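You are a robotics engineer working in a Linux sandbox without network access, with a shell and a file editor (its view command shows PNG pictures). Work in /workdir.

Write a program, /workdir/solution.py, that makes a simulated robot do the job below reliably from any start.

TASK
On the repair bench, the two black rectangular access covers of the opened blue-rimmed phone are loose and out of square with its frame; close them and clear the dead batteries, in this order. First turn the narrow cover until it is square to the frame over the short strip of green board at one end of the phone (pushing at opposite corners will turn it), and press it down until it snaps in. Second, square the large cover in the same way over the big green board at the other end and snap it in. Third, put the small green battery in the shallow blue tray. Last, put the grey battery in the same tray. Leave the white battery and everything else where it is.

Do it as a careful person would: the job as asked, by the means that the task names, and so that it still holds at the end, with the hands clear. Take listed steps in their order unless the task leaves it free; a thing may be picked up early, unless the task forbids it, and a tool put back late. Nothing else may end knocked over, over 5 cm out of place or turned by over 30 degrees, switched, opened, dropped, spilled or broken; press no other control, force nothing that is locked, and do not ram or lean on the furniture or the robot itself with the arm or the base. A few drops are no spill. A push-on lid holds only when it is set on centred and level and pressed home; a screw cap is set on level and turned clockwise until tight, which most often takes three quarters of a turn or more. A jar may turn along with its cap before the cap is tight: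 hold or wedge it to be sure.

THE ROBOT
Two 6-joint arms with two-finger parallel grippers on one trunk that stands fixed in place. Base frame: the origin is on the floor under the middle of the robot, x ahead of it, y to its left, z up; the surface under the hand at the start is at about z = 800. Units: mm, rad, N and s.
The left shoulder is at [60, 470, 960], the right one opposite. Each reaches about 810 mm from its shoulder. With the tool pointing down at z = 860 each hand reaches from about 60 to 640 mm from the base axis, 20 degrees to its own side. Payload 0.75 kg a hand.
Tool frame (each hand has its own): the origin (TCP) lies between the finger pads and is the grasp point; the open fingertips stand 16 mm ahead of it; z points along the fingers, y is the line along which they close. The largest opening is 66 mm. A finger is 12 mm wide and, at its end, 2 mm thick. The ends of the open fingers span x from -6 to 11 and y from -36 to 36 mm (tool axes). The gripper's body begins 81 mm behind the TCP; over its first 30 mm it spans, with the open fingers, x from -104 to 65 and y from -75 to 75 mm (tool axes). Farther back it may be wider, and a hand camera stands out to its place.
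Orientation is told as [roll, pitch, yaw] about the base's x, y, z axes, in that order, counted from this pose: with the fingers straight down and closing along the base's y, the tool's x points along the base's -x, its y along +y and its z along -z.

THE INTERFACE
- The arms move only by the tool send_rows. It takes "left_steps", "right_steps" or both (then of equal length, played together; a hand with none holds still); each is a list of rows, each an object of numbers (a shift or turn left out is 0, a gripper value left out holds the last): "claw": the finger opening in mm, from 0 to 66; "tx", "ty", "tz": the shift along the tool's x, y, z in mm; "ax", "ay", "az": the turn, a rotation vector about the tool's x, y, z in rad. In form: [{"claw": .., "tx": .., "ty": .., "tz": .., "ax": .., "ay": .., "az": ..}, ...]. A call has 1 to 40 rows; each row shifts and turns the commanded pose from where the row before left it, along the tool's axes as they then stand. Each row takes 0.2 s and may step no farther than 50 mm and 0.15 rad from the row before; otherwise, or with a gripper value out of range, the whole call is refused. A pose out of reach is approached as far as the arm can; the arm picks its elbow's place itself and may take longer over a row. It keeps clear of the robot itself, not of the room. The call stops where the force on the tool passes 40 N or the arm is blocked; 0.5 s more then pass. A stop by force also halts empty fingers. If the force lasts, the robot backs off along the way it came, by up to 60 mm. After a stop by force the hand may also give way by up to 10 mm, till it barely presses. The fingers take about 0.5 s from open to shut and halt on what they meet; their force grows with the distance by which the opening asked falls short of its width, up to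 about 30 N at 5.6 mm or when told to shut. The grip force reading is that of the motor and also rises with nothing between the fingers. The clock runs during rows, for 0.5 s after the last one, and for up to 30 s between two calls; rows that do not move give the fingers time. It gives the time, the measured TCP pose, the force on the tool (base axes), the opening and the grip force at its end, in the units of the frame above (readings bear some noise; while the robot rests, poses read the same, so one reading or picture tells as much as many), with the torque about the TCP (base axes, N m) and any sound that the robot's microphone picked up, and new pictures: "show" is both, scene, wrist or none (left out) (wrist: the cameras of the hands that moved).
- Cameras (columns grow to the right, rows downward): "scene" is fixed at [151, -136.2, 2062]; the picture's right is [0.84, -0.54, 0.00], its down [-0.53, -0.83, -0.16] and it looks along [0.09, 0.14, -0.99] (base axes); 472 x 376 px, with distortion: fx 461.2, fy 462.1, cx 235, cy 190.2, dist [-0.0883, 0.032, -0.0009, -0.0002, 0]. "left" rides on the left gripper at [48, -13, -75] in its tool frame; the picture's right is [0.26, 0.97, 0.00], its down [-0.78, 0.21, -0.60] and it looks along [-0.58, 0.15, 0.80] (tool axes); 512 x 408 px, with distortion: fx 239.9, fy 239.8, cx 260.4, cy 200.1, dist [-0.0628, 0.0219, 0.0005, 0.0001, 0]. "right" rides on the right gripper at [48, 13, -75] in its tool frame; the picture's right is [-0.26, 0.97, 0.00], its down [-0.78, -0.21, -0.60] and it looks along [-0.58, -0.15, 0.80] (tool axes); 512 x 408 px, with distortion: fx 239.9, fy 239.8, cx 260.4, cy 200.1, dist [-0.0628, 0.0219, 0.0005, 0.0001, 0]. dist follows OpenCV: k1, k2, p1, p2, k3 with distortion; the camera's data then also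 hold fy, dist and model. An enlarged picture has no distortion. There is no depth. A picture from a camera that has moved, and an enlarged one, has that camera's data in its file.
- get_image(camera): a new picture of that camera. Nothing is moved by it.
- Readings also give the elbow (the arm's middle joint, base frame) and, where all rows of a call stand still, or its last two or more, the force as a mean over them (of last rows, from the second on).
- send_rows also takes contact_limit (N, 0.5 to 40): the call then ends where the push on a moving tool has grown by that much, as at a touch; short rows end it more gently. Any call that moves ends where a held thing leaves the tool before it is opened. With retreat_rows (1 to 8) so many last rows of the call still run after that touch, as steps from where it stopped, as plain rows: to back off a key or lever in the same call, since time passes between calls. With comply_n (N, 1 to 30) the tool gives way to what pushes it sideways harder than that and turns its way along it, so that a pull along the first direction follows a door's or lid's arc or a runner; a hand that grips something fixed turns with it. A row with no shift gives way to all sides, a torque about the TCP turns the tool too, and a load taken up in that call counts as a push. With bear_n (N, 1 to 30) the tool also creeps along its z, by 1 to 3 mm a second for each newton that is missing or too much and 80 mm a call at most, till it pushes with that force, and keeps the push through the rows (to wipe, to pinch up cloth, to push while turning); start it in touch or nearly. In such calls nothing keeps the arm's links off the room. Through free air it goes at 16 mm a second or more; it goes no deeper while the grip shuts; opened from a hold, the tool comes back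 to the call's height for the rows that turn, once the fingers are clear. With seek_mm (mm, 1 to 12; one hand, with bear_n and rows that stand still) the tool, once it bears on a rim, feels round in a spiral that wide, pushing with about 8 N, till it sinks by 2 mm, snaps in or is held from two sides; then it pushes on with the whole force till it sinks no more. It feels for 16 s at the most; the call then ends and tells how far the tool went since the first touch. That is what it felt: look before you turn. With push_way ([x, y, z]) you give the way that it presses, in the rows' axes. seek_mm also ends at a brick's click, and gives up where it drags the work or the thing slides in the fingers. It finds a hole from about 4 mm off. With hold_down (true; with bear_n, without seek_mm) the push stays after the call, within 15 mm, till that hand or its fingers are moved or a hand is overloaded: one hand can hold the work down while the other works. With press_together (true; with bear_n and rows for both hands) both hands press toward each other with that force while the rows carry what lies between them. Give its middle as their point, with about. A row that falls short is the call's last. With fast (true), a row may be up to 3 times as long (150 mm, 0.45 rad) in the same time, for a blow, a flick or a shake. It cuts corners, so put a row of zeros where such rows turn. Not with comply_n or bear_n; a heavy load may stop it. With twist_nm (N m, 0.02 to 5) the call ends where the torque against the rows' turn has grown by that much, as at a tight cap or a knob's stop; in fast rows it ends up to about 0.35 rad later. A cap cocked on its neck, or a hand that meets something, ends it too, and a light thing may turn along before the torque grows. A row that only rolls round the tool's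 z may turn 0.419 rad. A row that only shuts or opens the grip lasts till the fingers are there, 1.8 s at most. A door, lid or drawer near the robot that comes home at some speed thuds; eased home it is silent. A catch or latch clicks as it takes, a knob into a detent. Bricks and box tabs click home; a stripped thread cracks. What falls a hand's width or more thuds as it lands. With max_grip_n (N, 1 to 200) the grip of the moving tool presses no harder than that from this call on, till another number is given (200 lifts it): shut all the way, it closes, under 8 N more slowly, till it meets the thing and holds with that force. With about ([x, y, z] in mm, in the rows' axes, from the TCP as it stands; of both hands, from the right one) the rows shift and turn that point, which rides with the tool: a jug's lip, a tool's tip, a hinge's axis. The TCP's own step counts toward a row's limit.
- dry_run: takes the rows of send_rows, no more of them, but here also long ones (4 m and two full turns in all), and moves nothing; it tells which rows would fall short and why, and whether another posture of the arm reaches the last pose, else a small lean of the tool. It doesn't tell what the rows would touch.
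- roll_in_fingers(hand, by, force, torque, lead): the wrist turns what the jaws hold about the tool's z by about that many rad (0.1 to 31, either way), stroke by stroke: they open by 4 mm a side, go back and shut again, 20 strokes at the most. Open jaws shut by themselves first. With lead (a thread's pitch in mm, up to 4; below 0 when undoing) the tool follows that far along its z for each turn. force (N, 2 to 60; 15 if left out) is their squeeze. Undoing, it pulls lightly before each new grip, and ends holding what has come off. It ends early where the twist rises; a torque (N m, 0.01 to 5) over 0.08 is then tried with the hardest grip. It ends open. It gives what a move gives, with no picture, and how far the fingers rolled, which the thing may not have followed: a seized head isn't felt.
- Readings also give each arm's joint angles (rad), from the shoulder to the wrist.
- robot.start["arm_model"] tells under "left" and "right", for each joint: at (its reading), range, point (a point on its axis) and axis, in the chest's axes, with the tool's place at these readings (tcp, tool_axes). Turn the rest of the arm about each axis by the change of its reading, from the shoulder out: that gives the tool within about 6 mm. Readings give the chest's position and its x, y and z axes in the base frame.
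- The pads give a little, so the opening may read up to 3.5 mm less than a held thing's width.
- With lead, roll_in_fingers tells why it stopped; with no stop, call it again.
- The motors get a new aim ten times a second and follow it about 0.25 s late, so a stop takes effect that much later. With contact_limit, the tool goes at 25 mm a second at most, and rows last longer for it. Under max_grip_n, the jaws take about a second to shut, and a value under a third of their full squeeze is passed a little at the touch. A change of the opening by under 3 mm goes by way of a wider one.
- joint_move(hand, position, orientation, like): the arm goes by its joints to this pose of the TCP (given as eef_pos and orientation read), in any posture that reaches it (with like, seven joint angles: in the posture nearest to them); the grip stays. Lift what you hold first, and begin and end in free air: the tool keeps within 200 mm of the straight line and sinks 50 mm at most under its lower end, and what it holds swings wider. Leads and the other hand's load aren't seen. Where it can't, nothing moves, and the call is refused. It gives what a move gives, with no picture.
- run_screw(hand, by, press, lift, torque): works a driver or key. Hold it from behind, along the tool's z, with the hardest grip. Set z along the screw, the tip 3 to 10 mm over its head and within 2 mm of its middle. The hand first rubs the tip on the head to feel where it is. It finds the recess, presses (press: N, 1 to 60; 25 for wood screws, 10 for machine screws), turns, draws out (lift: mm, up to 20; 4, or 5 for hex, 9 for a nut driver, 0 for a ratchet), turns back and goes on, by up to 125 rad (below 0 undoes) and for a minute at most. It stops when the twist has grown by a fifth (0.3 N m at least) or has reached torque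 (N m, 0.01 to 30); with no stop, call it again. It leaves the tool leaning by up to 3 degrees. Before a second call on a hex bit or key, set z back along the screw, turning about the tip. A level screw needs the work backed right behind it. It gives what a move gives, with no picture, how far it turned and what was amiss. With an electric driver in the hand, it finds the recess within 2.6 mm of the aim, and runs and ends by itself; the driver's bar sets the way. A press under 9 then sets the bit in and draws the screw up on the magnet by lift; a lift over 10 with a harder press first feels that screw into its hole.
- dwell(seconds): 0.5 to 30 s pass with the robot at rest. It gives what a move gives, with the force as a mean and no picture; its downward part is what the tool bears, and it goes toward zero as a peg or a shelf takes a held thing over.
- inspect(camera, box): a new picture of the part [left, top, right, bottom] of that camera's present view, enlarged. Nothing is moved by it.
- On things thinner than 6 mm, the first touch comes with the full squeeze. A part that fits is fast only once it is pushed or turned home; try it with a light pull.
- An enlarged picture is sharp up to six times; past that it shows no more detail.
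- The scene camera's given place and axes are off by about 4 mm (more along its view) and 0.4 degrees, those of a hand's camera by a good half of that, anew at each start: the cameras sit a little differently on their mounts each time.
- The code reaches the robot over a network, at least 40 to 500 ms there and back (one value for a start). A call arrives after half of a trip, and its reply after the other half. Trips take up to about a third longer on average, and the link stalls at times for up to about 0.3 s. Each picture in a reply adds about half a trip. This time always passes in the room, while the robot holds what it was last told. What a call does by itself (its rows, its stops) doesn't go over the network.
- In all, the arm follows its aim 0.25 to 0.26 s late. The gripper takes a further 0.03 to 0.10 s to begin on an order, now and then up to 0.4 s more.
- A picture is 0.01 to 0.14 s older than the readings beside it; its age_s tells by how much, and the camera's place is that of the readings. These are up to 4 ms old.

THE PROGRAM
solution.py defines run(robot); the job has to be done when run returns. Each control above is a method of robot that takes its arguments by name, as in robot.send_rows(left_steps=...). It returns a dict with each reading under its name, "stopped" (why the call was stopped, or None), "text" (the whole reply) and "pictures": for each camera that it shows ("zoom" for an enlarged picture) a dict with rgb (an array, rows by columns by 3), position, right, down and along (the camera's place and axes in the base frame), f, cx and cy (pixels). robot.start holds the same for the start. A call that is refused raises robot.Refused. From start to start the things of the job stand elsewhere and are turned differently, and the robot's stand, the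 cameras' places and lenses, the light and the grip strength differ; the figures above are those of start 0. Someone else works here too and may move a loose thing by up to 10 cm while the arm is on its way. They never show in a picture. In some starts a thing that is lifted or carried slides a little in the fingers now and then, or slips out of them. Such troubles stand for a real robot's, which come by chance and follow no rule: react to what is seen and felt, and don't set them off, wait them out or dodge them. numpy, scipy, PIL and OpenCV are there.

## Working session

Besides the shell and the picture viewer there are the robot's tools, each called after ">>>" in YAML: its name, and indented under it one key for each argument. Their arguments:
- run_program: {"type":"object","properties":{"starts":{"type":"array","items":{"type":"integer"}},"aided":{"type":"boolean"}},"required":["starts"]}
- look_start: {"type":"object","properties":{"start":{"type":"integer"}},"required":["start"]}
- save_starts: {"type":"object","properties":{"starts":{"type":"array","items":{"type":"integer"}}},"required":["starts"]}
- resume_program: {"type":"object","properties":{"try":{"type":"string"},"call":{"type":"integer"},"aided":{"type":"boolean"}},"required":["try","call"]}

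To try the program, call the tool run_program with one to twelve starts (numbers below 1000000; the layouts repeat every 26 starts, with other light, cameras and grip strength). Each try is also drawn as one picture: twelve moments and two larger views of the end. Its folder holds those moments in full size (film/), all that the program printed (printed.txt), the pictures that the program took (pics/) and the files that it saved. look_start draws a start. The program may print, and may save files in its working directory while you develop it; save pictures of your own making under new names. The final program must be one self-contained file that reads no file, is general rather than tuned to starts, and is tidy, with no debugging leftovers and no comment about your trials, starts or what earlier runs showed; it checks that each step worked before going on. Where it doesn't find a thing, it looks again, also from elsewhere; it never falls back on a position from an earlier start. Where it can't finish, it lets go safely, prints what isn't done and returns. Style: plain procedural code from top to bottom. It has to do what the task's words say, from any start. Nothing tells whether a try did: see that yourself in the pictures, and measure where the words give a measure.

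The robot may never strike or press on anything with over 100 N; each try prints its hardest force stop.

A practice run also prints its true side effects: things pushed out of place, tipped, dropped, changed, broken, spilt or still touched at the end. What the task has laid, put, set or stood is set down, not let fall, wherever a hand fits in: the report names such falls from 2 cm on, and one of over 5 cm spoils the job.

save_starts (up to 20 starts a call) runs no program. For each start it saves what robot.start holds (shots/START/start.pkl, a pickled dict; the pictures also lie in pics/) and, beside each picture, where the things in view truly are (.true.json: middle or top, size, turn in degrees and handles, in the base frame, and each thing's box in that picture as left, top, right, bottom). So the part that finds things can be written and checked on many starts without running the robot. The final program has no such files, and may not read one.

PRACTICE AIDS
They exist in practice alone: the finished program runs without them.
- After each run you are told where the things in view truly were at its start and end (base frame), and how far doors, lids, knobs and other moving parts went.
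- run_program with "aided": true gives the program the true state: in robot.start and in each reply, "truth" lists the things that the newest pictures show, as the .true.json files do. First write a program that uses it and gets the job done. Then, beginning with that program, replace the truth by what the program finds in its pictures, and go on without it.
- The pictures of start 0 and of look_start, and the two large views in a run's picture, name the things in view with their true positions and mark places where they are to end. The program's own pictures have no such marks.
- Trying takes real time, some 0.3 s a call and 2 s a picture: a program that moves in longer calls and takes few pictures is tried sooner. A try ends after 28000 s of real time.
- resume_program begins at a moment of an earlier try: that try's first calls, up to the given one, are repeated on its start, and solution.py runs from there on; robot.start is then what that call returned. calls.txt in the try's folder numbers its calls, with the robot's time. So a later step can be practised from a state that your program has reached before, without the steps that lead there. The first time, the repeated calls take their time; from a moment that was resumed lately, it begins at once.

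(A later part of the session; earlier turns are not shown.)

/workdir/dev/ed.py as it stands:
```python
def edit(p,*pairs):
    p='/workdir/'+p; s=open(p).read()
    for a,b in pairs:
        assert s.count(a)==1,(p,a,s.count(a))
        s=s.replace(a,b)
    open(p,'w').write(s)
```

```bash
cd /workdir; cat src/60_handle.py src/70_job.py
```

```text
# ---------------------------------------------------------------- handling things

LEANS = np.arange(-4, 6) * 0.12  # of the fingers: leaning brings the wrist nearer to the shoulder
CARRY_HEIGHT = 22.0  # of a carried thing over the bench: just clear of the tray's rim
HOVER = 6.2  # of the fingertips over a place while they line up with it: this keeps them off the phone's rim


def gap(thing, pose, other):
    """How far apart the thing's corners are at these two poses, seen from above."""
    return np.linalg.norm((corners(thing, pose) - corners(thing, other))[:, :2], axis=1).max()


def settled(pose):
    """A measured pose without a tilt that is too small to be real."""
    return levelled(pose) if tilt_of(pose) < 0.06 else pose


def grip_width(thing):
    return np.abs(about_z(thing["grip"])[:, 1]) @ thing["size"]


def in_the_way(things, thing):
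    """The neighbour of a thing that an open finger would come down on, if there is one."""
    out = grip_width(thing) / 2 + 4
    fingers = apply(thing["pose"] @ frame([0, 0, 0], about_z(thing["grip"])), [(x, y, 0) for x in (-6, 6) for y in (-out, out)])
    for other in things.values():
        if other is not thing and "seat" not in other and other["pose"] is not None and not is_over(thing, other):
            if np.all(np.abs(apply(inverse(other["pose"]), fingers)) < other["size"] * [0.5, 0.5, 1] + [5, 5, -1], axis=1).any():
                return other
    return None


def easiest_carry(arms, things, thing, spots):
    """The best arm, grasp (in the thing's frame) and spot (in its base's), and the arm's stretch at both ends."""
    base, plans = things[thing["base"]], []
    for arm, yaw, lean, spot in itertools.product(arms, (0, np.pi), LEANS, spots):
        grasp = pointing_down([0, 0, 0.5 + 7.5 * abs(np.sin(lean))], thing["grip"] + yaw, lean)
        ends = [settled(thing["pose"]) @ grasp, base["pose"] @ spot @ grasp]
        postures = [posture(arm, within_reach(arm, end)) for end in ends]
        if all(angles is not None for angles in postures):
            stretches = np.array([stretch(arm, reading_for(arm, end)) for end in ends])
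            cost = 6 * abs(lean) + 0.4 * (lean < 0) + 0.3 * abs(postures[0][5] - postures[1][5]) + max(0, stretches.max() - 555) / 10
            # The camera looks a little sideways, and has to see past a held cover to the phone's end.
            cost += 1.5 * ("seat" in thing and (spot @ grasp)[1, 1] * spot[1, 3] * arm["shoulder"][1] > 0)
            plans.append((cost + 50 * (stretches.max() > WORK_REACH), arm, grasp, spot, stretches))
    if not plans:
        raise RuntimeError(f"no way to take the {thing['name']}")
    return min(plans, key=lambda plan: plan[0])[1:]


def slide(arms, things, thing, shift):
    """Slide a thing over the bench with the fingertips resting on it."""
    arm = hover(arms, thing["pose"], LOOK_HEIGHT)
    must_see(arm, things, thing)
    place = apply(thing["pose"], thing["floor"])
    distance, outward = bearing(arm, place)
    tips = pointing_down(place, outward, -0.4 if distance + max(0, shift @ about_z(outward)[:, 0]) > 555 else 0.0)
    move(arm, raised(tips, 20), speed=80, claw=22)
    move(arm, raised(tips, -5.5), speed=25)
    move(arm, raised(frame(shift) @ tips, -5.5), speed=25)
    withdraw(arm)
    for other in things.values():
        if other["pose"] is not None and other["base"] == thing["name"] and is_over(other, thing):
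            other["pose"] = frame(shift) @ other["pose"]
    thing["pose"] = frame(shift) @ thing["pose"]
    must_see(arm, things, thing)
    thing["slid"] = thing["slid"] + (apply(thing["pose"], thing["floor"]) - place) * [1, 1, 0]


def prepare(arms, things, thing, spots):
    """Find a thing and the way to carry it, first sliding it clear of a neighbour and drawing nearer what is out of reach."""
    base = things[thing["base"]]
    for _ in range(4):
        neighbour = in_the_way(things, thing)
        arm, grasp, spot, stretches = easiest_carry(arms, things, thing, spots)
        if neighbour:
            away = (thing["pose"] - neighbour["pose"])[:3, 3] * [1, 1, 0]
            slide(arms, things, thing, 25 * away / np.linalg.norm(away))
        elif stretches.max() > WORK_REACH:
            far = thing if stretches[0] > stretches[1] and not is_over(thing, base) else base
            inward = -about_z(bearing(arm, far["pose"][:3, 3])[1])[:, 0]
            slide(arms, things, far, inward * min(45.0, stretches.max() - WORK_REACH + 16))
        else:
            clear_way(arms, arm)
            return arm, grasp, spot
        look_over(arms, things, thing)
    raise RuntimeError(f"cannot get at the {thing['name']}")


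def check_still(thing, planned):
    if gap(thing, thing["pose"], planned) > 30:
        raise RuntimeError(f"the {thing['name']} has moved")


def come_over(arm, things, thing, grasp):
    """Bring the open fingers close over a thing, looking on the way; returns the fingertips' pose on it."""
    withdraw(arm)
    for height, speed in ((45, 160), (14, 50)):
        planned = thing["pose"]
        move(arm, raised(settled(planned) @ grasp, height), speed=speed, claw=WIDE)
        must_see(arm, things, thing)
        check_still(thing, planned)
    return settled(thing["pose"]) @ grasp


def check_hold(arm, thing, width):
    if abs(arm["width"] + 1 - width) > 4.5:
        raise RuntimeError(f"the {thing['name']} is not in the fingers")


def pick_up(arm, things, thing, grasp, lowest=BENCH):
    """Grip a thing by its edges, no lower than `lowest`, and lift it.

    Beside a battery the fingers go down till they touch what it lies on.
    """
    tips, width = come_over(arm, things, thing, grasp), grip_width(thing)
    tips, grasp = (raised(pose, max(0.0, lowest - thing["pose"][2, 3])) for pose in (tips, grasp))
    deeper = 0.0 if "seat" in thing else 1.5
    set_fingers(arm, width + 8)
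    miss = arrive(arm, raised(tips, -deeper), 1.2, 0.7 + 1.5 * deeper, tries=5)
    if np.hypot(*miss[:2]) > 2.5 or abs(miss[2]) > 2 + 2 * deeper:
        raise RuntimeError(f"the fingers did not come down around the {thing['name']}")
    thing["hand"], thing["in hand"] = arm["side"], inverse(grasp)
    set_fingers(arm, width - 10)
    check_hold(arm, thing, width)
    if snapped(arm):
        raise RuntimeError(f"the {thing['name']} snapped in as it was gripped")
    thing["in hand"] = frame([0, 0, true_pose(arm)[2, 3] - tips[2, 3]]) @ inverse(grasp)
    rise_to(arm, max(BENCH + CARRY_HEIGHT, tips[2, 3] + 10), speed=25)
    check_hold(arm, thing, width)


def release(arm, thing):
    thing["pose"], thing["hand"] = true_pose(arm) @ thing["in hand"], None
    set_fingers(arm, arm["width"] + 6)
    withdraw(arm)


def line_up(arm, things, thing, spot, tolerance):
    """Carry the held thing to just over a spot on its base, until it is seen to be there."""
    base, width, places = things[thing["base"]], arm["width"] + 1, []
    for round_ in range(8):
        target = np.mean(places[-3:] or [base["pose"]], axis=0) @ spot
        tips = raised(target, HOVER - 0.5) @ inverse(thing["in hand"])
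        tips[2, 3] = max(tips[2, 3], target[2, 3] + HOVER + 5 * abs(tips[2, 0]))
        near, slack = round_ > 0 and gap(thing, thing["pose"], target) < 8, tolerance * (1 + (round_ / 6) ** 2)
        if near:
            arrive(arm, tips, 0.75 * slack, 1.6 * slack)
        else:
            over = raised(tips, BENCH + CARRY_HEIGHT - target[2, 3] - HOVER)
            rise_to(arm, over[2, 3], speed=40)
            move(arm, over, speed=80)
        check_hold(arm, thing, width)
        must_see(arm, things, thing)
        places = places + [base["pose"]] if near else []
        if near and gap(base, places[0], places[-1]) > 7:
            raise RuntimeError(f"the {base['name']} has moved under the {thing['name']}")
        height = true_pose(arm)[2, 3] - tips[2, 3]
        if near and gap(thing, thing["pose"], base["pose"] @ spot) < slack and -2 * slack < height < 3 * slack:
            return


def let_go(arms, things):
    """Set down whatever is still held, right where it is, and lift the hands."""
    for arm in arms:
        for thing in things.values():
            if thing["hand"] == arm["side"]:
                now = true_pose(arm)
                if arm["width"] > grip_width(thing) - 8 and now[2, 3] > BENCH + 9:
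                    move(arm, at_height(now, BENCH + 7), speed=25)
                release(arm, thing)
                thing["pose"] = at_height(levelled(thing["pose"]), BENCH + 3)
        withdraw(arm)
        if arm["stopped"]:
            recover_command(arm)


# ---------------------------------------------------------------- the job

PRESSES = (6, 12, 20)  # forces on a cover (N)


def seat_gap(things, cover):
    return gap(cover, cover["pose"], things["phone"]["pose"] @ cover["seat"])


def closed(arms, things, cover):
    """Whether a cover was heard to snap into its seat or, as a snap can go unheard, lies exactly there after two hard presses."""
    if snapped(arms[0]):
        return seat_gap(things, cover) < 4
    return cover["presses"] > 1 and seat_gap(things, cover) < 1.2


def in_frame(things, cover):
    """Whether a cover lies near its seat and inside the phone's walls."""
    box = corners(cover, inverse(things["phone"]["pose"]) @ cover["pose"], 0.7)
    return seat_gap(things, cover) < 12 and np.all(np.abs(box[:, :2]) < things["phone"]["size"][:2] / 2 - 1.6)


def lay_in(arm, things, cover, grasp):
    """Lift a cover, turn it square to the frame and let it down into its seat."""
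    rim, cover["presses"] = BENCH + things["phone"]["size"][2] + 0.5, 0
    pick_up(arm, things, cover, grasp, rim if cover["pose"][2, 3] > rim - 2 or seat_gap(things, cover) < 8 else BENCH)
    line_up(arm, things, cover, cover["seat"], 0.6)
    release(arm, cover)
    cover["pose"] = at_height(cover["pose"], BENCH + cover["bed"])


def push_home(arm, things, cover, grasp):
    """Push a cover square against the end of the frame.

    If the fingers span both, they clamp the two together; if not, they are set down shut behind the cover and opened.
    """
    seat, way, half = things["phone"]["pose"] @ cover["seat"], np.sign(cover["seat"][1, 3]), cover["size"][1] / 2
    within = inverse(seat) @ cover["pose"]
    edge, end = way * within[1, 3] - half, things["phone"]["size"][1] / 2 - abs(cover["seat"][1, 3])
    clamp = end - edge < WIDE - 2.5
    place = (edge + end) / 2 if clamp else np.min(way * corners(cover, within)[:, 1]) - 7
    tips, opening = seat @ frame([0, way * place, 1.0]) @ grasp, end - edge + 10 if clamp else 0
    move(arm, raised(tips, 12), claw=opening)
    arrive(arm, tips, 1.0, 0.8)
    if clamp:
        set_fingers(arm, end + half - 4)
        set_fingers(arm, opening)
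    else:
        set_fingers(arm, 2 * (-half - way * (inverse(seat) @ true_pose(arm))[1, 3] - 2.7))
    withdraw(arm)


def press_in(arm, cover, grasp):
    """Press on the middle of a cover, harder each time, until it snaps."""
    set_fingers(arm, 5)
    for force in PRESSES:
        cover["presses"] += force == PRESSES[-1]
        press(arm, raised(settled(cover["pose"]) @ grasp, cover["size"][2]), force)
        if snapped(arm):
            break
    withdraw(arm)


def close_cover(arms, things, cover):
    """Lay a cover square into its seat and press it until it snaps."""
    look_over(arms, things, cover)
    if not snapped(arms[0]) and not closed(arms, things, cover):
        arm, grasp, _ = prepare(arms, things, cover, [cover["seat"]])
        if cover["presses"] > 1 or not in_frame(things, cover):
            lay_in(arm, things, cover, grasp)
        come_over(arm, things, cover, grasp)
        if not in_frame(things, cover):
            raise RuntimeError(f"the {cover['name']} does not lie in the frame")
        if not snapped(arm) and (cover["presses"] or seat_gap(things, cover) > 1.6 or tilt_of(cover["pose"]) > 0.025):
            push_home(arm, things, cover, grasp)
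            come_over(arm, things, cover, grasp)
        press_in(arm, cover, grasp)
        must_see(arm, things, cover)
    if not closed(arms, things, cover):
        raise RuntimeError(f"the {cover['name']} has not snapped in")


def slide_back(arms, things, thing):
    """Return a thing that was drawn nearer to where it lay."""
    for _ in range(2):
        if np.linalg.norm(thing["slid"]) > 32:
            slide(arms, things, thing, -thing["slid"])


def in_tray(things, battery):
    """Whether a battery lies inside the tray and does not lean on its rim."""
    box = corners(battery, inverse(things["tray"]["pose"]) @ battery["pose"])
    highest = 12.0 if tilt_of(battery["pose"]) < 0.05 else 10.5
    return np.all(np.abs(box[:, :2]) < things["tray"]["size"][:2] / 2) and box[::2, 2].max() < highest


def tray_spots(things, battery):
    """The places for a battery at the ends of the tray: those beside the other battery, or else those on it."""
    spots = [frame([0, side * y, battery["bed"]], about_z(quarters * np.pi / 2)) for side in (-1, 1) for y, quarters in battery["slots"]]
    other = things["grey" if battery is things["green"] else "green"]
    if other["pose"] is None or not is_over(other, things["tray"]):
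        return spots
    taken = corners(other, inverse(things["tray"]["pose"]) @ other["pose"])[:, 1]
    spans = [corners(battery, spot)[:, 1] for spot in spots]
    room = [max(taken.min() - span.max(), span.min() - taken.max()) for span in spans]
    if max(room) > 2:
        return [spot for spot, free in zip(spots, room) if free > 2]
    return [raised(spot, other["size"][2]) for spot, free in zip(spots, room) if free > max(room) - 6]


def put_in_tray(arms, things, battery):
    """Look at the battery and the tray, carry it just over the rim and set it down on the tray's floor."""
    look_over(arms, things, battery)
    if not in_tray(things, battery):
        arm, grasp, spot = prepare(arms, things, battery, tray_spots(things, battery))
        planned = things["tray"]["pose"]
        look_over([arm], things, things["tray"])
        check_still(things["tray"], planned)
        pick_up(arm, things, battery, grasp)
        line_up(arm, things, battery, spot, 1.5)
        lowest = min(true_pose(arm)[2, 3], battery["pose"][2, 3])
        move(arm, raised(true_pose(arm), BENCH + spot[2, 3] + 1 - lowest), speed=15)
        release(arm, battery)
        must_see(arm, things, battery)
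        if not in_tray(things, battery):
            raise RuntimeError(f"the {battery['name']} does not lie in the tray")


def clear_hands(arms, things, _):
    clear_way(arms, None)


def attempt(arms, things, step, key, times):
    """Do a step, starting it afresh after each setback. False if it could not be done."""
    arms[0]["sounds"].clear()
    for _ in range(times):
        try:
            let_go(arms, things)
            step(arms, things, things.get(key))
            return True
        except (RuntimeError, ValueError, arms[0]["robot"].Refused) as trouble:
            print(f"Setback: {trouble}.")
    return False


def run(robot):
    sounds, things = [], make_things()
    arms = [make_arm(robot, side, sounds) for side in ("right", "left")]
    for arm in arms:
        measure_tips(arm, robot.start["pictures"][arm["side"]])
    steps = [(close_cover, "narrow"), (close_cover, "large"), (put_in_tray, "green"), (put_in_tray, "grey")]
    while steps and attempt(arms, things, *steps[0], times=8):
        steps.pop(0)
    for key in ("phone", "tray"):
        attempt(arms, things, slide_back, key, times=2)
    attempt(arms, things, clear_hands, None, times=3)
    print("Not done: " + ", ".join(things[key]["name"] for _, key in steps) if steps else "All done.")
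```

```bash
cd /workdir; dev/sum 80003 80005; cat dev/drop.py; cat dev/dropb.py; cat dev/h.py | head -120
```

```text
--- 80003
survey 3 (any phone 0.79/1/0.09) (any tray 1.00/1/0.05) (any green 1.00/1/0.10) (any grey 1.00/1/0.07) [([461.3, -100.1, 18.6]), ([346.7, 51.3, -0.9]), ([357.1, 204.1, -1
!! SETBACK 7 the tray has moved
!! SETBACK 24 test drop
!! SETBACK 43 test drop
!! SETBACK 67 the green battery does not lie in the tray
!! SETBACK 82 the left hand row 13 (left hand): the held thing left the tool
 move off 84 [0.7 -0.5 9.8] z838
 move off 85 [-0.4 -0.2 8.9] z860
!! SETBACK 102 test drop
moves [0.2 -0.3 0 ] [0.7 0.8 2.1]
END calls 128 t 250.1 cpu 43
3 2 1 1 1 1 1 1 1 1 
--- 80005
survey 3 (any phone 0.75/1/0.06) (any tray 1.00/1/0.05) (any green 1.00/1/0.12) (any grey 1.00/1/0.07) [([425.1, -124.8, 93.5]), ([313 , -21.7, 174.4]), ([338 , 248.2, -4
 move off 7 [0.1 0.8 5.8] z860
!! SETBACK 20 test drop
!! SETBACK 37 test drop
!! SETBACK 60 test drop
!! SETBACK 79 test drop
moves [0.3 -0.3 1.2] [0.9 1.3 1.7]
END calls 106 t 202.2 cpu 27
2 1 4 2 1 1 

# practice only: let things fall on the way, to exercise the recovery
_send=send; _sd=line_up; DR={}
def line_up(arm,things,thing,spot,tol):
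    DR[thing['name']]=DR.get(thing['name'],0)+1
    if DR[thing['name']]<=DROPS.get(thing['name'],0): G['drop']=(things,thing)
    return _sd(arm,things,thing,spot,tol)
def send(arm,path,claw=None,**o):
    if G.get('drop'):
        things,thing=G.pop('drop'); rng=np.random.default_rng(int(G['robot'].t*10)); base=things[thing['base']]
        if 'seat' in thing: k=rng.integers(1,len(path)+1)
        else:
            d=np.array([(np.abs(apply(inverse(base['pose']),forward(arm,a)[0][:3,3])[:2])-base['size'][:2]/2).max() for a in path])
            k=np.abs(d-rng.uniform(-25,40)).argmin()+1
        _send(arm,path[:k]+[path[k-1]]*2); _send(arm,[path[k-1]]*2,min(66,arm['width']+6)); _send(arm,[path[k-1]]*3,0)
        raise RuntimeError('test drop')
    return _send(arm,path,claw,**o)
def truth_note(r,arm,things,thing):
    tr={t['name']:t for t in G['robot'].last.get('truth',[])}
    key=[k for k in things if things[k] is thing][0]
    if KEY[key] in tr and thing['pose'] is not None and (tr[KEY[key]].get('tilt',0)>1 or tilt_of(thing['pose'])>0.03):
        t=tr[KEY[key]]; note('      true',t['centre'],t['yaw'],'tilt',t['tilt'],'| est',apply(thing['pose'],[0,0,thing['size'][2]/2]).round(),round(np.degrees(yaw_of(thing['pose']))),round(np.degrees(tilt_of(thing['pose']))))
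spy_on('see',truth_note)
DROPS={'green battery':2,'grey battery':2}
def close_cover(arms,things,cover): pass

# practice only: let things fall on the way, to exercise the recovery
_send=send; _sd=line_up; DR={}
def line_up(arm,things,thing,spot,tol):
    DR[thing['name']]=DR.get(thing['name'],0)+1
    if DR[thing['name']]<=DROPS.get(thing['name'],0): G['drop']=(things,thing)
    return _sd(arm,things,thing,spot,tol)
def send(arm,path,claw=None,**o):
    if G.get('drop'):
        things,thing=G.pop('drop'); rng=np.random.default_rng(int(G['robot'].t*10)); base=things[thing['base']]
        if 'seat' in thing: k=rng.integers(1,len(path)+1)
        else:
            d=np.array([(np.abs(apply(inverse(base['pose']),forward(arm,a)[0][:3,3])[:2])-base['size'][:2]/2).max() for a in path])
            k=np.abs(d-rng.uniform(-25,40)).argmin()+1
        _send(arm,path[:k]+[path[k-1]]*2); _send(arm,[path[k-1]]*2,min(66,arm['width']+6)); _send(arm,[path[k-1]]*3,0)
        raise RuntimeError('test drop')
    return _send(arm,path,claw,**o)
def truth_note(r,arm,things,thing):
    tr={t['name']:t for t in G['robot'].last.get('truth',[])}
    key=[k for k in things if things[k] is thing][0]
    if KEY[key] in tr and thing['pose'] is not None and (tr[KEY[key]].get('tilt',0)>1 or tilt_of(thing['pose'])>0.03):
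        t=tr[KEY[key]]; note('      true',t['centre'],t['yaw'],'tilt',t['tilt'],'| est',apply(thing['pose'],[0,0,thing['size'][2]/2]).round(),round(np.degrees(yaw_of(thing['pose']))),round(np.degrees(tilt_of(thing['pose']))))
spy_on('see',truth_note)

# ---- dev harness
import pickle,time
np.set_printoptions(suppress=True,linewidth=200,precision=2)
KEY={'phone':'blue opened phone','narrow':'speaker cover','large':'board cover','green':'old green battery','grey':'worn grey battery','tray':'shallow blue tray'}
LOG=open('log.txt','w'); REC=[]; SEEN=[]; G={}
def note(*a): print(*a,file=LOG,flush=True)
def sh(p): return None if p is None else np.r_[p[:3,3],np.degrees(Rotation.from_matrix(p[:3,:3]).as_euler('xyz'))].round(1)
def sht(p): return sh(p@frame([0,0,0],DOWN))
class Spy:
    def __init__(s,r): s.r=r; s.start=r.start; s.Refused=r.Refused; s.last=r.start; s.n=0; s.t=0
    def __getattr__(s,n):
        def f(**k):
            rep=getattr(s.r,n)(**k); s.last=rep; s.n+=1; s.t=rep.get('time_s',s.t)
            REC.append((n,k,{a:b for a,b in rep.items() if a!='pictures'}))
            if rep.get('stopped'): note('   STOP',s.n,rep['stopped'])
            if rep.get('heard'): note('   HEARD',s.n,rep['heard'])
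            return rep
        return f
def spy_on(name,after=None,before=None):
    old=globals()[name]
    def new(*a,**k):
        if before: before(*a,**k)
        try: r=old(*a,**k)
        except RuntimeError as e:
            if name in ('close_cover','put_in_tray'): note('!! SETBACK',G['robot'].n,e)
            raise
        if after: after(r,*a,**k)
        return r
    new.__name__=name; globals()[name]=new
def res(r): return '-' if not r else '%.2f/%.2f/%.2f'%(r['match'],r['shown'],r['colour'])
Q=[]
spy_on('find_level',lambda r,v,t,*a:Q.append(t['name'][:5]+' '+res(r)))
spy_on('find_loose',lambda r,v,t,b:Q.append(t['name'][:5]+' '+res(r)))
spy_on('find_anywhere',lambda r,v,t,*a:Q.append('(any '+t['name'][:5]+' '+res(r)+')'))
def _before_see(arm,things,thing):
    G['pre']=pickle.dumps(({k:v for k,v in arm.items() if k!='robot'},{k:{a:b for a,b in t.items() if a in('pose','hand','in hand')} for k,t in things.items()},thing['name']))
def _see(r,arm,things,thing):
    SEEN.append((G['robot'].n,G['pre']))
    b=things[thing['base']] if thing['base'] else None
    rel=sh(thing['pose'])
    if b and thing['pose'] is not None and rides_on(thing,b): rel='rel %s base %s'%(sh(inverse(b['pose']@thing.get('seat',np.eye(4)))@thing['pose']),sh(b['pose'])[[0,1,5]])
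    note(' ',G['robot'].n,arm['side'][0],'H' if thing['hand'] else '', 'z%.1f'%true_pose(arm)[2,3],' '.join(Q),rel,'err',np.r_[(true_pose(arm)-arm['read']@arm['tip'])[2,3],np.degrees(turn_of(arm['spin']))[:2]].round(1),'' if r else 'NOT SEEN'); Q.clear()
spy_on('see',_see,_before_see)
spy_on('survey',lambda r,arms,things,arm=None:(note('survey',G['robot'].n,' '.join(Q),[sh(t['pose'])[[0,1,5]] for t in things.values() if t['pose'] is not None]),Q.clear()))
spy_on('easiest_carry',lambda r,*a:note('plan',r[0]['side'],sht(r[1])[3:],sh(r[2])[[1,5]],r[3].round()))
spy_on('measure_tips',lambda r,arm,p:note('tips',arm['side'],sh(arm['tip'])[:3]))
for _n in ('close_cover','put_in_tray'): spy_on(_n,None,lambda arms,things,t:note('==',t['name'],G['robot'].n,'t',G['robot'].t))
spy_on('slide',None,lambda arms,things,t,s:note('slide',t['name'],s))
spy_on('push_home',None,lambda *a:note('   push home',G['robot'].n))
spy_on('recover_command',None,lambda *a:note('   recover',G['robot'].n))
spy_on('press',None,lambda arm,g,f:note('   press',f,G['robot'].n))
spy_on('check_hold',None,lambda arm,t,w:abs(arm['width']+1-w)>1.5 and note('   width',arm['width'],w))
def _arr(r,arm,goal,*a,**k): note('   arrive x%d'%(G['robot'].n-G['n0']),'b',arm['bias'].round(1),(true_pose(arm)[:3,3]-goal[:3,3]).round(1),'z%.1f'%goal[2,3],np.degrees(turn_of(true_pose(arm)[:3,:3]@goal[:3,:3].T)).round(1))
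spy_on('arrive',_arr,lambda *a,**k:G.update(n0=G['robot'].n))
_run=run
def run(robot):
    G['robot']=Spy(robot); t=time.process_time()
    try: _run(G['robot'])
    finally:
        note('moves',np.mean(MV or [[0]],0).round(1),np.std(MV or [[0]],0).round(1)); note('END calls',G['robot'].n,'t',G['robot'].t,'cpu',round(time.process_time()-t)); pickle.dump(REC,open('rec.pkl','wb')); pickle.dump(SEEN,open('seen.pkl','wb'))
MV=[]
def _mv(r,arm,*goals,**k):
    d=true_pose(arm)[:3,3]-goals[-1][:3,3]; MV.append(d)
    if np.abs(d).max()>5: note('   move off',G['robot'].n,d.round(1),'z%.0f'%goals[-1][2,3])
spy_on('move',_mv)
```

```bash
cd /workdir; (echo "DROPS={'narrow cover':2,'large cover':2}"; echo "def put_in_tray(arms,things,b): pass"; cat dev/drop.py) > dev/dropc.py; dev/mk dev/dropc.py; cat /tmp/reg9.txt
```

```text
(no output)
```

>>> run_program:
  starts: [80011,80012,80013,80014,80015,80016]
  aided: true

```text
start 80011: the program ran to its end; ended at 244 s after 125 calls; force stops 0; side effects: none; picture: runs/057_start80011/film.png
truly, at the start (base frame, mm): blue opened phone middle [383.0, -69.0, 804.0], turned -30.0 degrees; old green battery middle [231.0, -48.0, 802.0], turned -143.0 degrees; shallow blue tray middle [307.0, 91.0, 806.0], turned -88.0 degrees; worn grey battery middle [362.0, 275.0, 802.0], turned 65.0 degrees; speaker cover middle [359.0, -112.0, 806.0], turned -65.0 degrees; board cover middle [424.0, -30.0, 809.0], turned 36.0 degrees; long tweezers middle [589.0, -103.0, 807.0], turned -88.0 degrees; new white battery middle [550.0, -220.0, 806.0], turned -90.0 degrees; brass precision screwdriver middle [585.0, -79.0, 809.0], turned -94.0 degrees; full glue tube middle [598.0, -155.0, 812.0], turned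 -90.0 degrees; work board middle [615.0, -50.0, 802.0], turned -90.0 degrees; blue back cover middle [595.0, 100.0, 805.0], turned -93.0 degrees; replacement display middle [590.0, -315.0, 801.0], turned -90.0 degrees; orange opening pick middle [699.0, -107.0, 804.0], turned -70.0 degrees; rubber band middle [710.0, -55.0, 805.0]; screw dish middle [695.0, -210.0, 810.0], turned -90.0 degrees
truly, at the end (base frame, mm): blue opened phone middle [379.0, -73.0, 804.0], turned -30.0 degrees; old green battery middle [231.0, -48.0, 802.0], turned -143.0 degrees; shallow blue tray middle [307.0, 91.0, 806.0], turned -88.0 degrees; worn grey battery middle [362.0, 275.0, 802.0], turned 65.0 degrees; red probe lead middle [448.0, 609.0, 802.0]; black probe lead middle [476.0, 610.0, 802.0]; silver phone middle [590.0, -405.0, 804.0], turned -87.0 degrees; board brush middle [570.0, 355.0, 807.0], turned -90.0 degrees; blue cleaning cloth middle [594.0, -518.0, 801.0]; replacement display middle [590.0, -315.0, 801.0], turned -90.0 degrees; new white battery middle [550.0, -220.0, 806.0], turned -90.0 degrees; speaker cover middle [346.0, -130.0, 805.0], turned -31.0 degrees; iron cord middle [657.0, 253.0, 807.0]; red probe middle [690.0, 545.0, 805.0], turned 90.0 degrees; full glue tube middle [598.0, -155.0, 812.0], turned -90.0 degrees; multimeter dial middle [652.0, 650.0, 835.0], turned to 0.0 degrees (shut 0.0, open 60.0)
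truly, parts that move: multimeter dial turns from 0 (shut) to 60 (open) degrees: 0 at the start, 0 to 0 on the way, 0 at the end
Setback: test drop.
Setback: test drop.
Setback: test drop.
All done.

start 80012: the program ran to its end; ended at 242 s after 128 calls; force stops 0; side effects: none; picture: runs/057_start80012/film.png
truly, at the start (base frame, mm): blue opened phone middle [321.0, -113.0, 804.0], turned 95.0 degrees; old green battery middle [262.0, 20.0, 802.0], turned 167.0 degrees; shallow blue tray middle [404.0, 52.0, 806.0], turned 171.0 degrees; worn grey battery middle [306.0, 199.0, 802.0], turned -75.0 degrees; speaker cover middle [370.0, -108.0, 806.0], turned 61.0 degrees; board cover middle [265.0, -102.0, 809.0], turned 161.0 degrees; board brush middle [570.0, 255.0, 807.0], turned -90.0 degrees; long tweezers middle [589.0, -203.0, 807.0], turned -88.0 degrees; blue back cover middle [595.0, 0.0, 805.0], turned -93.0 degrees; brass precision screwdriver middle [585.0, -179.0, 809.0], turned -94.0 degrees; work board middle [615.0, -150.0, 802.0], turned -90.0 degrees; iron cord middle [657.0, 153.0, 807.0]; full glue tube middle [598.0, -255.0, 812.0], turned -90.0 degrees; new white battery middle [550.0, -320.0, 806.0], turned -90.0 degrees; red probe lead middle [448.0, 509.0, 802.0]; black probe lead middle [476.0, 510.0, 802.0]
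truly, at the end (base frame, mm): blue opened phone middle [322.0, -113.0, 804.0], turned 96.0 degrees; old green battery middle [262.0, 20.0, 802.0], turned 167.0 degrees; shallow blue tray middle [404.0, 52.0, 806.0], turned 171.0 degrees; worn grey battery middle [306.0, 199.0, 802.0], turned -75.0 degrees; red probe lead middle [448.0, 509.0, 802.0]; black probe lead middle [476.0, 510.0, 802.0]; new white battery middle [550.0, -320.0, 806.0], turned -90.0 degrees; replacement display middle [590.0, -415.0, 801.0], turned -90.0 degrees; silver phone middle [590.0, -505.0, 804.0], turned -87.0 degrees; tool drawer middle [387.0, 411.0, 669.0], slid to 0.0 (shut 0.0, open 340.0); board brush middle [570.0, 255.0, 807.0], turned -90.0 degrees; full glue tube middle [598.0, -255.0, 812.0], turned -90.0 degrees; board cover middle [275.0, -118.0, 805.0], turned 96.0 degrees; long tweezers middle [589.0, -203.0, 807.0], turned -88.0 degrees; speaker cover middle [388.0, -107.0, 805.0], turned 95.0 degrees; multimeter dial middle [652.0, 550.0, 835.0], turned to 0.0 degrees (shut 0.0, open 60.0)
truly, parts that move: tool drawer slides from 0 (shut) to 340 (open) mm: 0 at the start, 0 to 0 on the way, 0 at the end; multimeter dial turns from 0 (shut) to 60 (open) degrees: 0 at the start, 0 to 0 on the way, 0 at the end
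Setback: test drop.
Setback: test drop.
Setback: test drop.
Setback: test drop.
All done.

start 80013: the program ran to its end; ended at 286 s after 142 calls; force stops 0; side effects: none; picture: runs/057_start80013/film.png
truly, at the start (base frame, mm): blue opened phone middle [484.0, -81.0, 804.0], turned -168.0 degrees; old green battery middle [339.0, 51.0, 802.0], turned -100.0 degrees; shallow blue tray middle [525.0, 98.0, 806.0], turned 176.0 degrees; worn grey battery middle [392.0, 188.0, 802.0], turned -27.0 degrees; board cover middle [479.0, -137.0, 809.0], turned -102.0 degrees; speaker cover middle [473.0, -33.0, 806.0], turned 157.0 degrees; new white battery middle [650.0, -220.0, 806.0], turned -90.0 degrees; long tweezers middle [689.0, -103.0, 807.0], turned -88.0 degrees; board brush middle [670.0, 355.0, 807.0], turned -90.0 degrees; full glue tube middle [698.0, -155.0, 812.0], turned -90.0 degrees; brass precision screwdriver middle [685.0, -79.0, 809.0], turned -94.0 degrees; blue back cover middle [695.0, 100.0, 805.0], turned -93.0 degrees; work board middle [715.0, -50.0, 802.0], turned -90.0 degrees
truly, at the end (base frame, mm): blue opened phone middle [486.0, -79.0, 804.0], turned -167.0 degrees; old green battery middle [339.0, 51.0, 802.0], turned -100.0 degrees; shallow blue tray middle [525.0, 98.0, 806.0], turned 176.0 degrees; worn grey battery middle [392.0, 188.0, 802.0], turned -27.0 degrees; red probe lead middle [548.0, 609.0, 802.0]; black probe lead middle [576.0, 610.0, 802.0]; board cover middle [497.0, -125.0, 805.0], turned -167.0 degrees; tool drawer middle [487.0, 511.0, 669.0], slid to 0.0 (shut 0.0, open 340.0); board brush middle [670.0, 355.0, 807.0], turned -90.0 degrees; silver phone middle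 [690.0, -405.0, 804.0], turned -87.0 degrees; new white battery middle [650.0, -220.0, 806.0], turned -90.0 degrees; replacement display middle [690.0, -315.0, 801.0], turned -90.0 degrees; blue cleaning cloth middle [694.0, -518.0, 801.0]
truly, parts that move: tool drawer slides from 0 (shut) to 340 (open) mm: 0 at the start, 0 to 0 on the way, 0 at the end
Setback: test drop.
Setback: test drop.
Setback: test drop.
Setback: test drop.
Setback: the right hand stopped in row 6 (right hand): the held thing left the tool.
All done.

start 80014: the program ran to its end; ended at 271 s after 144 calls; force stops 0; side effects: none; picture: runs/057_start80014/film.png
truly, at the start (base frame, mm): blue opened phone middle [451.0, -182.0, 804.0], turned -29.0 degrees; old green battery middle [365.0, 16.0, 802.0], turned 121.0 degrees; shallow blue tray middle [499.0, 17.0, 806.0], turned 1.0 degrees; worn grey battery middle [388.0, 193.0, 802.0], turned 69.0 degrees; speaker cover middle [428.0, -225.0, 806.0], turned -63.0 degrees; board cover middle [492.0, -143.0, 809.0], turned 37.0 degrees; board brush middle [670.0, 255.0, 807.0], turned -90.0 degrees; red probe lead middle [548.0, 509.0, 802.0]; tool drawer middle [487.0, 411.0, 669.0], slid to 0.0 (shut 0.0, open 340.0); black probe lead middle [576.0, 510.0, 802.0]; blue back cover middle [695.0, 0.0, 805.0], turned -93.0 degrees; iron cord middle [757.0, 153.0, 807.0]
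truly, at the end (base frame, mm): blue opened phone middle [447.0, -186.0, 804.0], turned -30.0 degrees; old green battery middle [365.0, 16.0, 802.0], turned 121.0 degrees; shallow blue tray middle [499.0, 17.0, 806.0], turned 1.0 degrees; worn grey battery middle [388.0, 193.0, 802.0], turned 69.0 degrees; speaker cover middle [414.0, -243.0, 805.0], turned -30.0 degrees; red probe lead middle [548.0, 509.0, 802.0]; black probe lead middle [576.0, 510.0, 802.0]; board cover middle [470.0, -145.0, 805.0], turned -30.0 degrees; new white battery middle [650.0, -320.0, 806.0], turned -90.0 degrees; tool drawer middle [487.0, 411.0, 669.0], slid to 0.0 (shut 0.0, open 340.0); replacement display middle [690.0, -415.0, 801.0], turned -90.0 degrees; silver phone middle [690.0, -505.0, 804.0], turned -87.0 degrees; board brush middle [670.0, 255.0, 807.0], turned -90.0 degrees
truly, parts that move: tool drawer slides from 0 (shut) to 340 (open) mm: 0 at the start, 0 to 0 on the way, 0 at the end
Setback: test drop.
Setback: test drop.
Setback: test drop.
Setback: test drop.
All done.

start 80015: the program ran to its end; ended at 250 s after 119 calls; force stops 0; side effects: none; picture: runs/057_start80015/film.png
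truly, at the start (base frame, mm): blue opened phone middle [392.0, -126.0, 804.0], turned -160.0 degrees; old green battery middle [270.0, 44.0, 802.0], turned 155.0 degrees; shallow blue tray middle [397.0, 82.0, 806.0], turned -164.0 degrees; worn grey battery middle [317.0, 238.0, 802.0], turned -42.0 degrees; speaker cover middle [375.0, -80.0, 806.0], turned 165.0 degrees; board cover middle [395.0, -183.0, 809.0], turned -94.0 degrees; board brush middle [570.0, 305.0, 807.0], turned -90.0 degrees; blue back cover middle [595.0, 50.0, 805.0], turned -93.0 degrees; iron cord middle [657.0, 203.0, 807.0]; long tweezers middle [589.0, -153.0, 807.0], turned -88.0 degrees; brass precision screwdriver middle [585.0, -129.0, 809.0], turned -94.0 degrees; new white battery middle [550.0, -270.0, 806.0], turned -90.0 degrees; work board middle [615.0, -100.0, 802.0], turned -90.0 degrees; full glue tube middle [598.0, -205.0, 812.0], turned -90.0 degrees; red probe lead middle [448.0, 559.0, 802.0]; black probe lead middle [476.0, 560.0, 802.0]
truly, at the end (base frame, mm): blue opened phone middle [392.0, -125.0, 804.0], turned -160.0 degrees; old green battery middle [270.0, 44.0, 802.0], turned 155.0 degrees; shallow blue tray middle [397.0, 82.0, 806.0], turned -164.0 degrees; worn grey battery middle [317.0, 238.0, 802.0], turned -42.0 degrees; red probe lead middle [448.0, 559.0, 802.0]; black probe lead middle [476.0, 560.0, 802.0]; silver phone middle [590.0, -455.0, 804.0], turned -87.0 degrees; new white battery middle [550.0, -270.0, 806.0], turned -90.0 degrees; replacement display middle [590.0, -365.0, 801.0], turned -90.0 degrees; board cover middle [408.0, -170.0, 805.0], turned -160.0 degrees; board brush middle [570.0, 305.0, 807.0], turned -90.0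 degrees; blue cleaning cloth middle [594.0, -568.0, 801.0]; tool drawer middle [387.0, 461.0, 669.0], slid to 0.0 (shut 0.0, open 340.0); full glue tube middle [598.0, -205.0, 812.0], turned -90.0 degrees; long tweezers middle [589.0, -153.0, 807.0], turned -88.0 degrees; red probe middle [690.0, 495.0, 805.0], turned 90.0 degrees
truly, parts that move: tool drawer slides from 0 (shut) to 340 (open) mm: 0 at the start, 0 to 0 on the way, 0 at the end
Setback: test drop.
Setback: test drop.
Setback: test drop.
Setback: test drop.
All done.

start 80016: the program ran to its end; ended at 289 s after 181 calls; force stops 0; side effects: none; picture: runs/057_start80016/film.png
truly, at the start (base frame, mm): blue opened phone middle [357.0, -113.0, 804.0], turned -46.0 degrees; old green battery middle [267.0, 14.0, 802.0], turned -95.0 degrees; shallow blue tray middle [410.0, 130.0, 806.0], turned -159.0 degrees; worn grey battery middle [250.0, 112.0, 802.0], turned 55.0 degrees; board cover middle [407.0, -87.0, 809.0], turned 20.0 degrees; speaker cover middle [322.0, -147.0, 806.0], turned -81.0 degrees; long tweezers middle [589.0, -153.0, 807.0], turned -88.0 degrees; brass precision screwdriver middle [585.0, -129.0, 809.0], turned -94.0 degrees; new white battery middle [550.0, -270.0, 806.0], turned -90.0 degrees; work board middle [615.0, -100.0, 802.0], turned -90.0 degrees; full glue tube middle [598.0, -205.0, 812.0], turned -90.0 degrees; blue back cover middle [595.0, 50.0, 805.0], turned -93.0 degrees; orange opening pick middle [699.0, -157.0, 804.0], turned -70.0 degrees; rubber band middle [710.0, -105.0, 805.0]; replacement display middle [590.0, -365.0, 801.0], turned -90.0 degrees; rubber band middle [710.0, -40.0, 805.0]
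truly, at the end (base frame, mm): blue opened phone middle [359.0, -114.0, 804.0], turned -50.0 degrees; old green battery middle [267.0, 14.0, 802.0], turned -95.0 degrees; shallow blue tray middle [410.0, 130.0, 806.0], turned -159.0 degrees; worn grey battery middle [250.0, 112.0, 802.0], turned 55.0 degrees; red probe lead middle [448.0, 559.0, 802.0]; black probe lead middle [476.0, 560.0, 802.0]; silver phone middle [590.0, -455.0, 804.0], turned -87.0 degrees; new white battery middle [550.0, -270.0, 806.0], turned -90.0 degrees; replacement display middle [590.0, -365.0, 801.0], turned -90.0 degrees; board brush middle [570.0, 305.0, 807.0], turned -90.0 degrees; speaker cover middle [308.0, -156.0, 805.0], turned -49.0 degrees; tool drawer middle [387.0, 461.0, 669.0], slid to 0.0 (shut 0.0, open 340.0); blue cleaning cloth middle [594.0, -568.0, 801.0]; full glue tube middle [598.0, -205.0, 812.0], turned -90.0 degrees; multimeter dial middle [652.0, 600.0, 835.0], turned to 0.0 degrees (shut 0.0, open 60.0); red probe middle [691.0, 495.0, 805.0], turned 90.0 degrees
truly, parts that move: tool drawer slides from 0 (shut) to 340 (open) mm: 0 at the start, 0 to 0 on the way, 0 at the end; multimeter dial turns from 0 (shut) to 60 (open) degrees: 0 at the start, 0 to 0 on the way, 0 at the end
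Setback: test drop.
Setback: the fingers did not come down around the narrow cover.
Setback: the fingers did not come down around the narrow cover.
Setback: the fingers did not come down around the narrow cover.
Setback: test drop.
Setback: test drop.
Setback: test drop.
All done.
```

```bash
cd /workdir; for s in 80011 80012 80013 80014 80015 80016; do echo $s; W=150 dev/lg $s | grep -E "HEARD|^==|SETBACK" | tr '\n' '|' | cut -c1-900; echo; done; W=200 dev/lg 80016 | head -70; cat /tmp/reg9.txt
```

```text
80011
== narrow cover 0 t 0|!! SETBACK 17 test drop|== narrow cover 20 t 51.0| HEARD 28 snap|== large cover 31 t 79.4|!! SETBACK 44 test drop|== large cover 47 t 107.3|!! SETBACK 61 test drop|== large cover 64 t 133.7| HEARD 121 snap|

80012
== narrow cover 0 t 0|!! SETBACK 17 test drop|== narrow cover 20 t 50.1|!! SETBACK 33 test drop|== narrow cover 36 t 86.2| HEARD 60 snap|== large cover 63 t 132.8|!! SETBACK 76 test drop|== large cover 79 t 164.0|!! SETBACK 92 test drop|== large cover 95 t 184.5| HEARD 124 snap|

80013
== narrow cover 0 t 0|!! SETBACK 19 test drop|== narrow cover 21 t 49.4|!! SETBACK 38 test drop|== narrow cover 40 t 83.1| HEARD 75 snap|== large cover 78 t 150.7|!! SETBACK 93 test drop|== large cover 96 t 193.9|!! SETBACK 109 test drop|== large cover 111 t 217.0|!! SETBACK 125 the right hand row 6 (right hand): the held thing left the tool|== large cover 130 t 250.4| HEARD 138 snap|

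80014
== narrow cover 0 t 0|!! SETBACK 18 test drop|== narrow cover 21 t 55.1|!! SETBACK 34 test drop|== narrow cover 37 t 79.9| HEARD 61 snap|== large cover 64 t 125.6|!! SETBACK 77 test drop|== large cover 80 t 157.6|!! SETBACK 96 test drop|== large cover 99 t 192.2| HEARD 140 snap|

80015
== narrow cover 0 t 0|!! SETBACK 19 test drop|== narrow cover 22 t 54.0|!! SETBACK 35 test drop|== narrow cover 37 t 75.3| HEARD 55 snap|== large cover 58 t 106.1|!! SETBACK 73 test drop|== large cover 76 t 151.4|!! SETBACK 89 test drop|== large cover 92 t 189.0| HEARD 115 snap|

80016
== narrow cover 0 t 0|!! SETBACK 19 test drop|== narrow cover 22 t 52.3|!! SETBACK 34 the fingers did not come down around the narrow cover|== narrow cover 36 t 73.2|!! SETBACK 48 the fingers did not come down around the narrow cover|== narrow cover 50 t 94.4|!! SETBACK 62 the fingers did not come down around the narrow cover|== narrow cover 64 t 115.7|!! SETBACK 81 test drop|== narrow cover 84 t 145.4| HEARD 107 snap|== large cover 110 t 179.1|!! SETBACK 124 test drop|== large cover 127 t 207.2|!! SETBACK 140 test drop|== large cover 143 t 227.7| HEARD 177 snap|

tips right [4.8 1 17.8]
tips left [2.5 0.1 18.4]
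== narrow cover 0 t 0
survey 3 (any phone 0.81/1/0.09) (any tray 1.00/1/0.04) (any green 1.00/1/0.07) (any grey 1.00/1/0.06) [([364.5, -107.2, -46.1]), ([274.6, 19.1, -94.4]), ([256.8, 116.6, 55 ]), ([417.8, 135.7, 20.7])]
 5 r z860.7 (any phone 0.80/0.84/0.13) phone 0.80/0.84/0.13 narro 1.00/0.79/0.00 large 0.96/1/0.00 rel [0.8 17.4 0 -34.4] base [353.4 -111.5 -48.8]
plan right [0 0 180] [-66 0] [422 403]
 7 r z849.6 phone 0.96/0.79/0.09 narro 0.99/1/0.00 rel [0.8 17.2 0 -34.7] base [354.6 -113.5 -49.4]
 9 r z819.7 phone 0.94/0.68/0.09 narro 0.99/1/0.00 rel [0.8 17.2 0 -34.7] base [354.8 -113.9 -49.5]
 arrive x4 b [-0.3 -0.2 -0.6] [-0.1 -0.3 -0.4] z804.1 [-0.2 0 0 ]
!! SETBACK 19 test drop
== narrow cover 22 t 52.3
 24 r z860.9 phone 0.97/0.63/0.08 narro 0.85/1/0.00 rel [-1.7 6.1 0 -11.7] base [353.9 -114.3 -49.3]
 true [311.0, -154.0, 808.0] -57.0 tilt 9 | est [307 -152 805] -61 0
plan right [0 0 180] [-66 0] [410 402]
 26 r z850.9 phone 0.97/0.62/0.09 narro 0.85/1/0.00 rel [-1.7 6.1 0 -11.7] base [353.8 -114.3 -49.4]
 true [311.0, -154.0, 808.0] -57.0 tilt 9 | est [307 -152 805] -61 0
 28 r z820.0 phone 0.93/0.61/0.09 narro 0.83/1/0.00 rel [-1.6 6.1 0 -11.9] base [354.4 -115 -49.6]
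 true [311.0, -154.0, 808.0] -57.0 tilt 9 | est [308 -153 805] -61 0
 arrive x5 b [-0.3 -0.2 -0.6] [0.2 -0.8 2.4] z804.1 [-0 0 0.1]
!! SETBACK 34 the fingers did not come down around the narrow cover
== narrow cover 36 t 73.2
 38 r z860.1 phone 0.97/0.63/0.09 narro 0.85/1/0.00 rel [-1.7 6.1 0 -11.7] base [354.1 -114 -49.4]
 true [311.0, -153.0, 808.0] -57.0 tilt 9 | est [308 -152 805] -61 0
plan right [0 0 180] [-66 0] [410 403]
 40 r z850.5 phone 0.98/0.62/0.08 narro 0.85/1/0.00 rel [-1.7 6.1 0 -11.8] base [354.2 -114.2 -49.4]
 true [311.0, -153.0, 808.0] -57.0 tilt 9 | est [308 -152 805] -61 0
 42 r z820.2 phone 0.93/0.61/0.10 narro 0.84/1/0.00 rel [-1.6 6.1 0 -11.9] base [354.5 -114.7 -49.6]
 true [311.0, -153.0, 808.0] -57.0 tilt 9 | est [308 -152 805] -62 0
 arrive x5 b [-0.3 -0.2 -0.6] [0.1 0 2.2] z804.1 [-0.1 0.6 0.1]
!! SETBACK 48 the fingers did not come down around the narrow cover
== narrow cover 50 t 94.4
 52 r z861.8 phone 0.96/0.61/0.07 narro 0.85/1/0.00 rel [-1.7 6.1 0 -11.7] base [355.6 -112.1 -49.4]
 true [313.0, -151.0, 808.0] -57.0 tilt 9 | est [309 -150 805] -61 0
plan right [0 0 180] [-66 0] [412 405]
 54 r z851.7 phone 0.95/0.62/0.09 narro 0.85/1/0.00 rel [-1.7 6.1 0 -11.8] base [355.5 -112 -49.5]
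 true [313.0, -151.0, 808.0] -57.0 tilt 9 | est [309 -150 805] -61 0
 56 r z819.6 phone 0.94/0.61/0.09 narro 0.84/1/0.00 rel [-1.6 6.1 0 -11.8] base [355.9 -112.7 -49.7]
 true [313.0, -151.0, 808.0] -57.0 tilt 9 | est [309 -150 805] -62 0
 arrive x5 b [-0.3 -0.2 -0.6] [0.4 0.5 2.2] z804.1 [-0.1 0.3 0 ]
!! SETBACK 62 the fingers did not come down around the narrow cover
== narrow cover 64 t 115.7
 66 r z861.5 phone 0.98/0.65/0.08 narro 0.86/1/0.00 rel [-1.7 6.1 0 -11.6] base [355.7 -111.5 -49.5]
 true [313.0, -151.0, 808.0] -57.0 tilt 9 | est [309 -149 805] -61 0
plan right [0 0 180] [-66 0] [412 405]
 68 r z850.4 phone 0.99/0.64/0.08 narro 0.86/1/0.00 rel [-1.7 6.1 0 -11.7] base [355.6 -111.6 -49.5]
 true [313.0, -151.0, 808.0] -57.0 tilt 9 | est [309 -149 805] -61 0
 70 r z819.8 phone 0.95/0.61/0.08 narro 0.83/1/0.00 rel [-1.6 6.1 0 -11.9] base [356 -112.1 -49.7]
 true [313.0, -151.0, 808.0] -57.0 tilt 9 | est [309 -150 805] -62 0
 arrive x5 b [-0.3 -0.2 -0.6] [-0.1 -0.3 2 ] z804.1 [-0.3 0.6 0.2]
!! SETBACK 81 test drop
== narrow cover 84 t 145.4
 86 r z860.9 phone 0.90/0.59/0.09 narro 1.00/1/0.00 rel [-1 -5.9 3.4 0 0 11.7] base [360.5 -112.3 -52.7]
 true [306.0, -156.0, 809.0] -38.0 tilt 2 | est [303 -155 809] -41 0
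plan right [0 0 180] [-66 0] [403 408]
 88 r z853.8 phone 0.90/0.64/0.09 narro 1.00/1/0.00 rel [-1 -5.9 3.4 0 0 11.6] base [361 -112.2 -52.8]
 true [306.0, -156.0, 809.0] -38.0 tilt 2 | est [303 -155 809] -41 0
 90 r z822.0 phone 0.96/0.58/0.09 narro 0.99/1/0.00 rel [-0.9 -5.9 3.4 0 0 11.7] base [361.2 -112.9 -53 ]
 true [306.0, -156.0, 809.0] -38.0 tilt 2 | est [303 -155 809] -41 0
 arrive x1 b [-0.2 0 -0.6] [-0.3 -0.9 0 ] z808.0 [-0.4 0.1 0.1]
 96 r H z822.6 phone 0.94/0.45/0.09 narro 0.99/0.93/0.00 rel [-0.6 -0.4 18.6 -0.3 0 0.7] base [360.8 -112.6 -52.9]
 true [311.0, -152.0, 824.0] -49.0 tilt 2 | est [307 -152 824] -52 0
 arrive x1 b [-0.2 0 -0.9] [0.1 0.1 0.7] z809.8 [-0 0.2 0.1]
 98 r H z810.6 phone 0.94/0.37/0.09 narro 0.99/0.92/0.00 rel [-0 -0.1 6.7 -0.2 0.1 0.2] base [361 -112.6 -52.9]
 true [311.0, -153.0, 812.0] -49.0 tilt 2 | est [308 -152 812] -53 0
 103 r z851.2 phone 0.95/0.64/0.09 narro 1.00/1/0.00 rel [-0.1 0 0 0.2] base [360.3 -112.7 -52.7]
 105 r z819.6 phone 0.94/0.57/0.10 narro 0.99/1/0.00 rel [-0.1 0 0 0.2] base [360.8 -112.8 -53 ]
 press 6 106
 HEARD 107 snap
 110 r z862.5 phone 0.98/0.64/0.09 narro 1.00/1/0.00 rel [0.3 0 0 0.3] base [359.2 -112.6 -52.7]
== large cover 110 t 179.1
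```

```bash
cd /workdir; python3 - <<'E'
import sys; sys.path.insert(0,'dev')
from ed import edit
edit('src/60_handle.py',("abs(miss[2]) > 2 + 2 * deeper:","abs(miss[2]) > 3 + 1.5 * deeper:"))
E
cat src/*.py > solution.py; sleep 420; cat /tmp/reg9.txt; pgrep -f reg2.py | wc -l
```

```text
2905 not seen 25 {'phone': 0.968, 'narro': 0.99, 'large': 0.917, 'green': 0.958, 'tray': 0.954, 'grey ': 0.926}
372:38 T phone 0.81/0.92/0.04 large 0.98/1.00/0.00 => F phone - d 0.2 dz -0.1
372:149 F tray - => T tray - d 9.0 dz 0.0
372:151 F tray - => T tray - d 9.8 dz 0.0
372:159 T tray 0.75/0.28/0.05 grey  0.66/1.00/0.02 => T tray 0.75/0.28/0.05 grey  0.66/0.80/0.03 d 1.5 dz 0.0
382:118 F tray - => T tray - d 23.4 dz 0.0
382:120 F tray - => T tray - d 23.8 dz 0.0
382:138 F tray - => T tray - d 18.1 dz 0.0
382:193 F tray - => T tray - d 9.4 dz 0.0
401:113 T tray 0.96/0.70/0.07 green 0.66/1.00/0.09 => T tray 0.96/0.70/0.07 green 0.90/1.00/0.03 d 2.8 dz 0.0
415:91 F tray - => T tray - d 4.7 dz 0.0
420:131 T tray 0.97/0.68/0.02 grey  0.76/0.88/0.11 => T tray 0.97/0.68/0.02 grey  0.77/0.65/0.11 d 1.3 dz 0.0
431:125 F tray - => T tray - d 8.7 dz 0.0
436:144 T tray 0.99/0.54/0.04 grey  0.86/0.88/0.05 => T tray 0.99/0.54/0.04 grey  0.85/0.81/0.06 d 1.5 dz 0.0
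444:128 T tray 0.98/0.63/0.07 grey  0.72/0.89/0.07 => T tray 0.98/0.63/0.07 grey  0.77/0.67/0.07 d 0.8 dz 0.0
445:139 T tray 1.00/0.62/0.05 grey  0.64/0.90/0.03 => T tray 1.00/0.62/0.05 grey  0.98/0.73/0.25 d 1.1 dz 0.0
459:100 T tray 0.90/0.59/0.04 green 0.75/0.84/0.05 => T tray 0.90/0.59/0.04 green 1.00/0.83/0.03 d 2.2 dz 0.0
0
```

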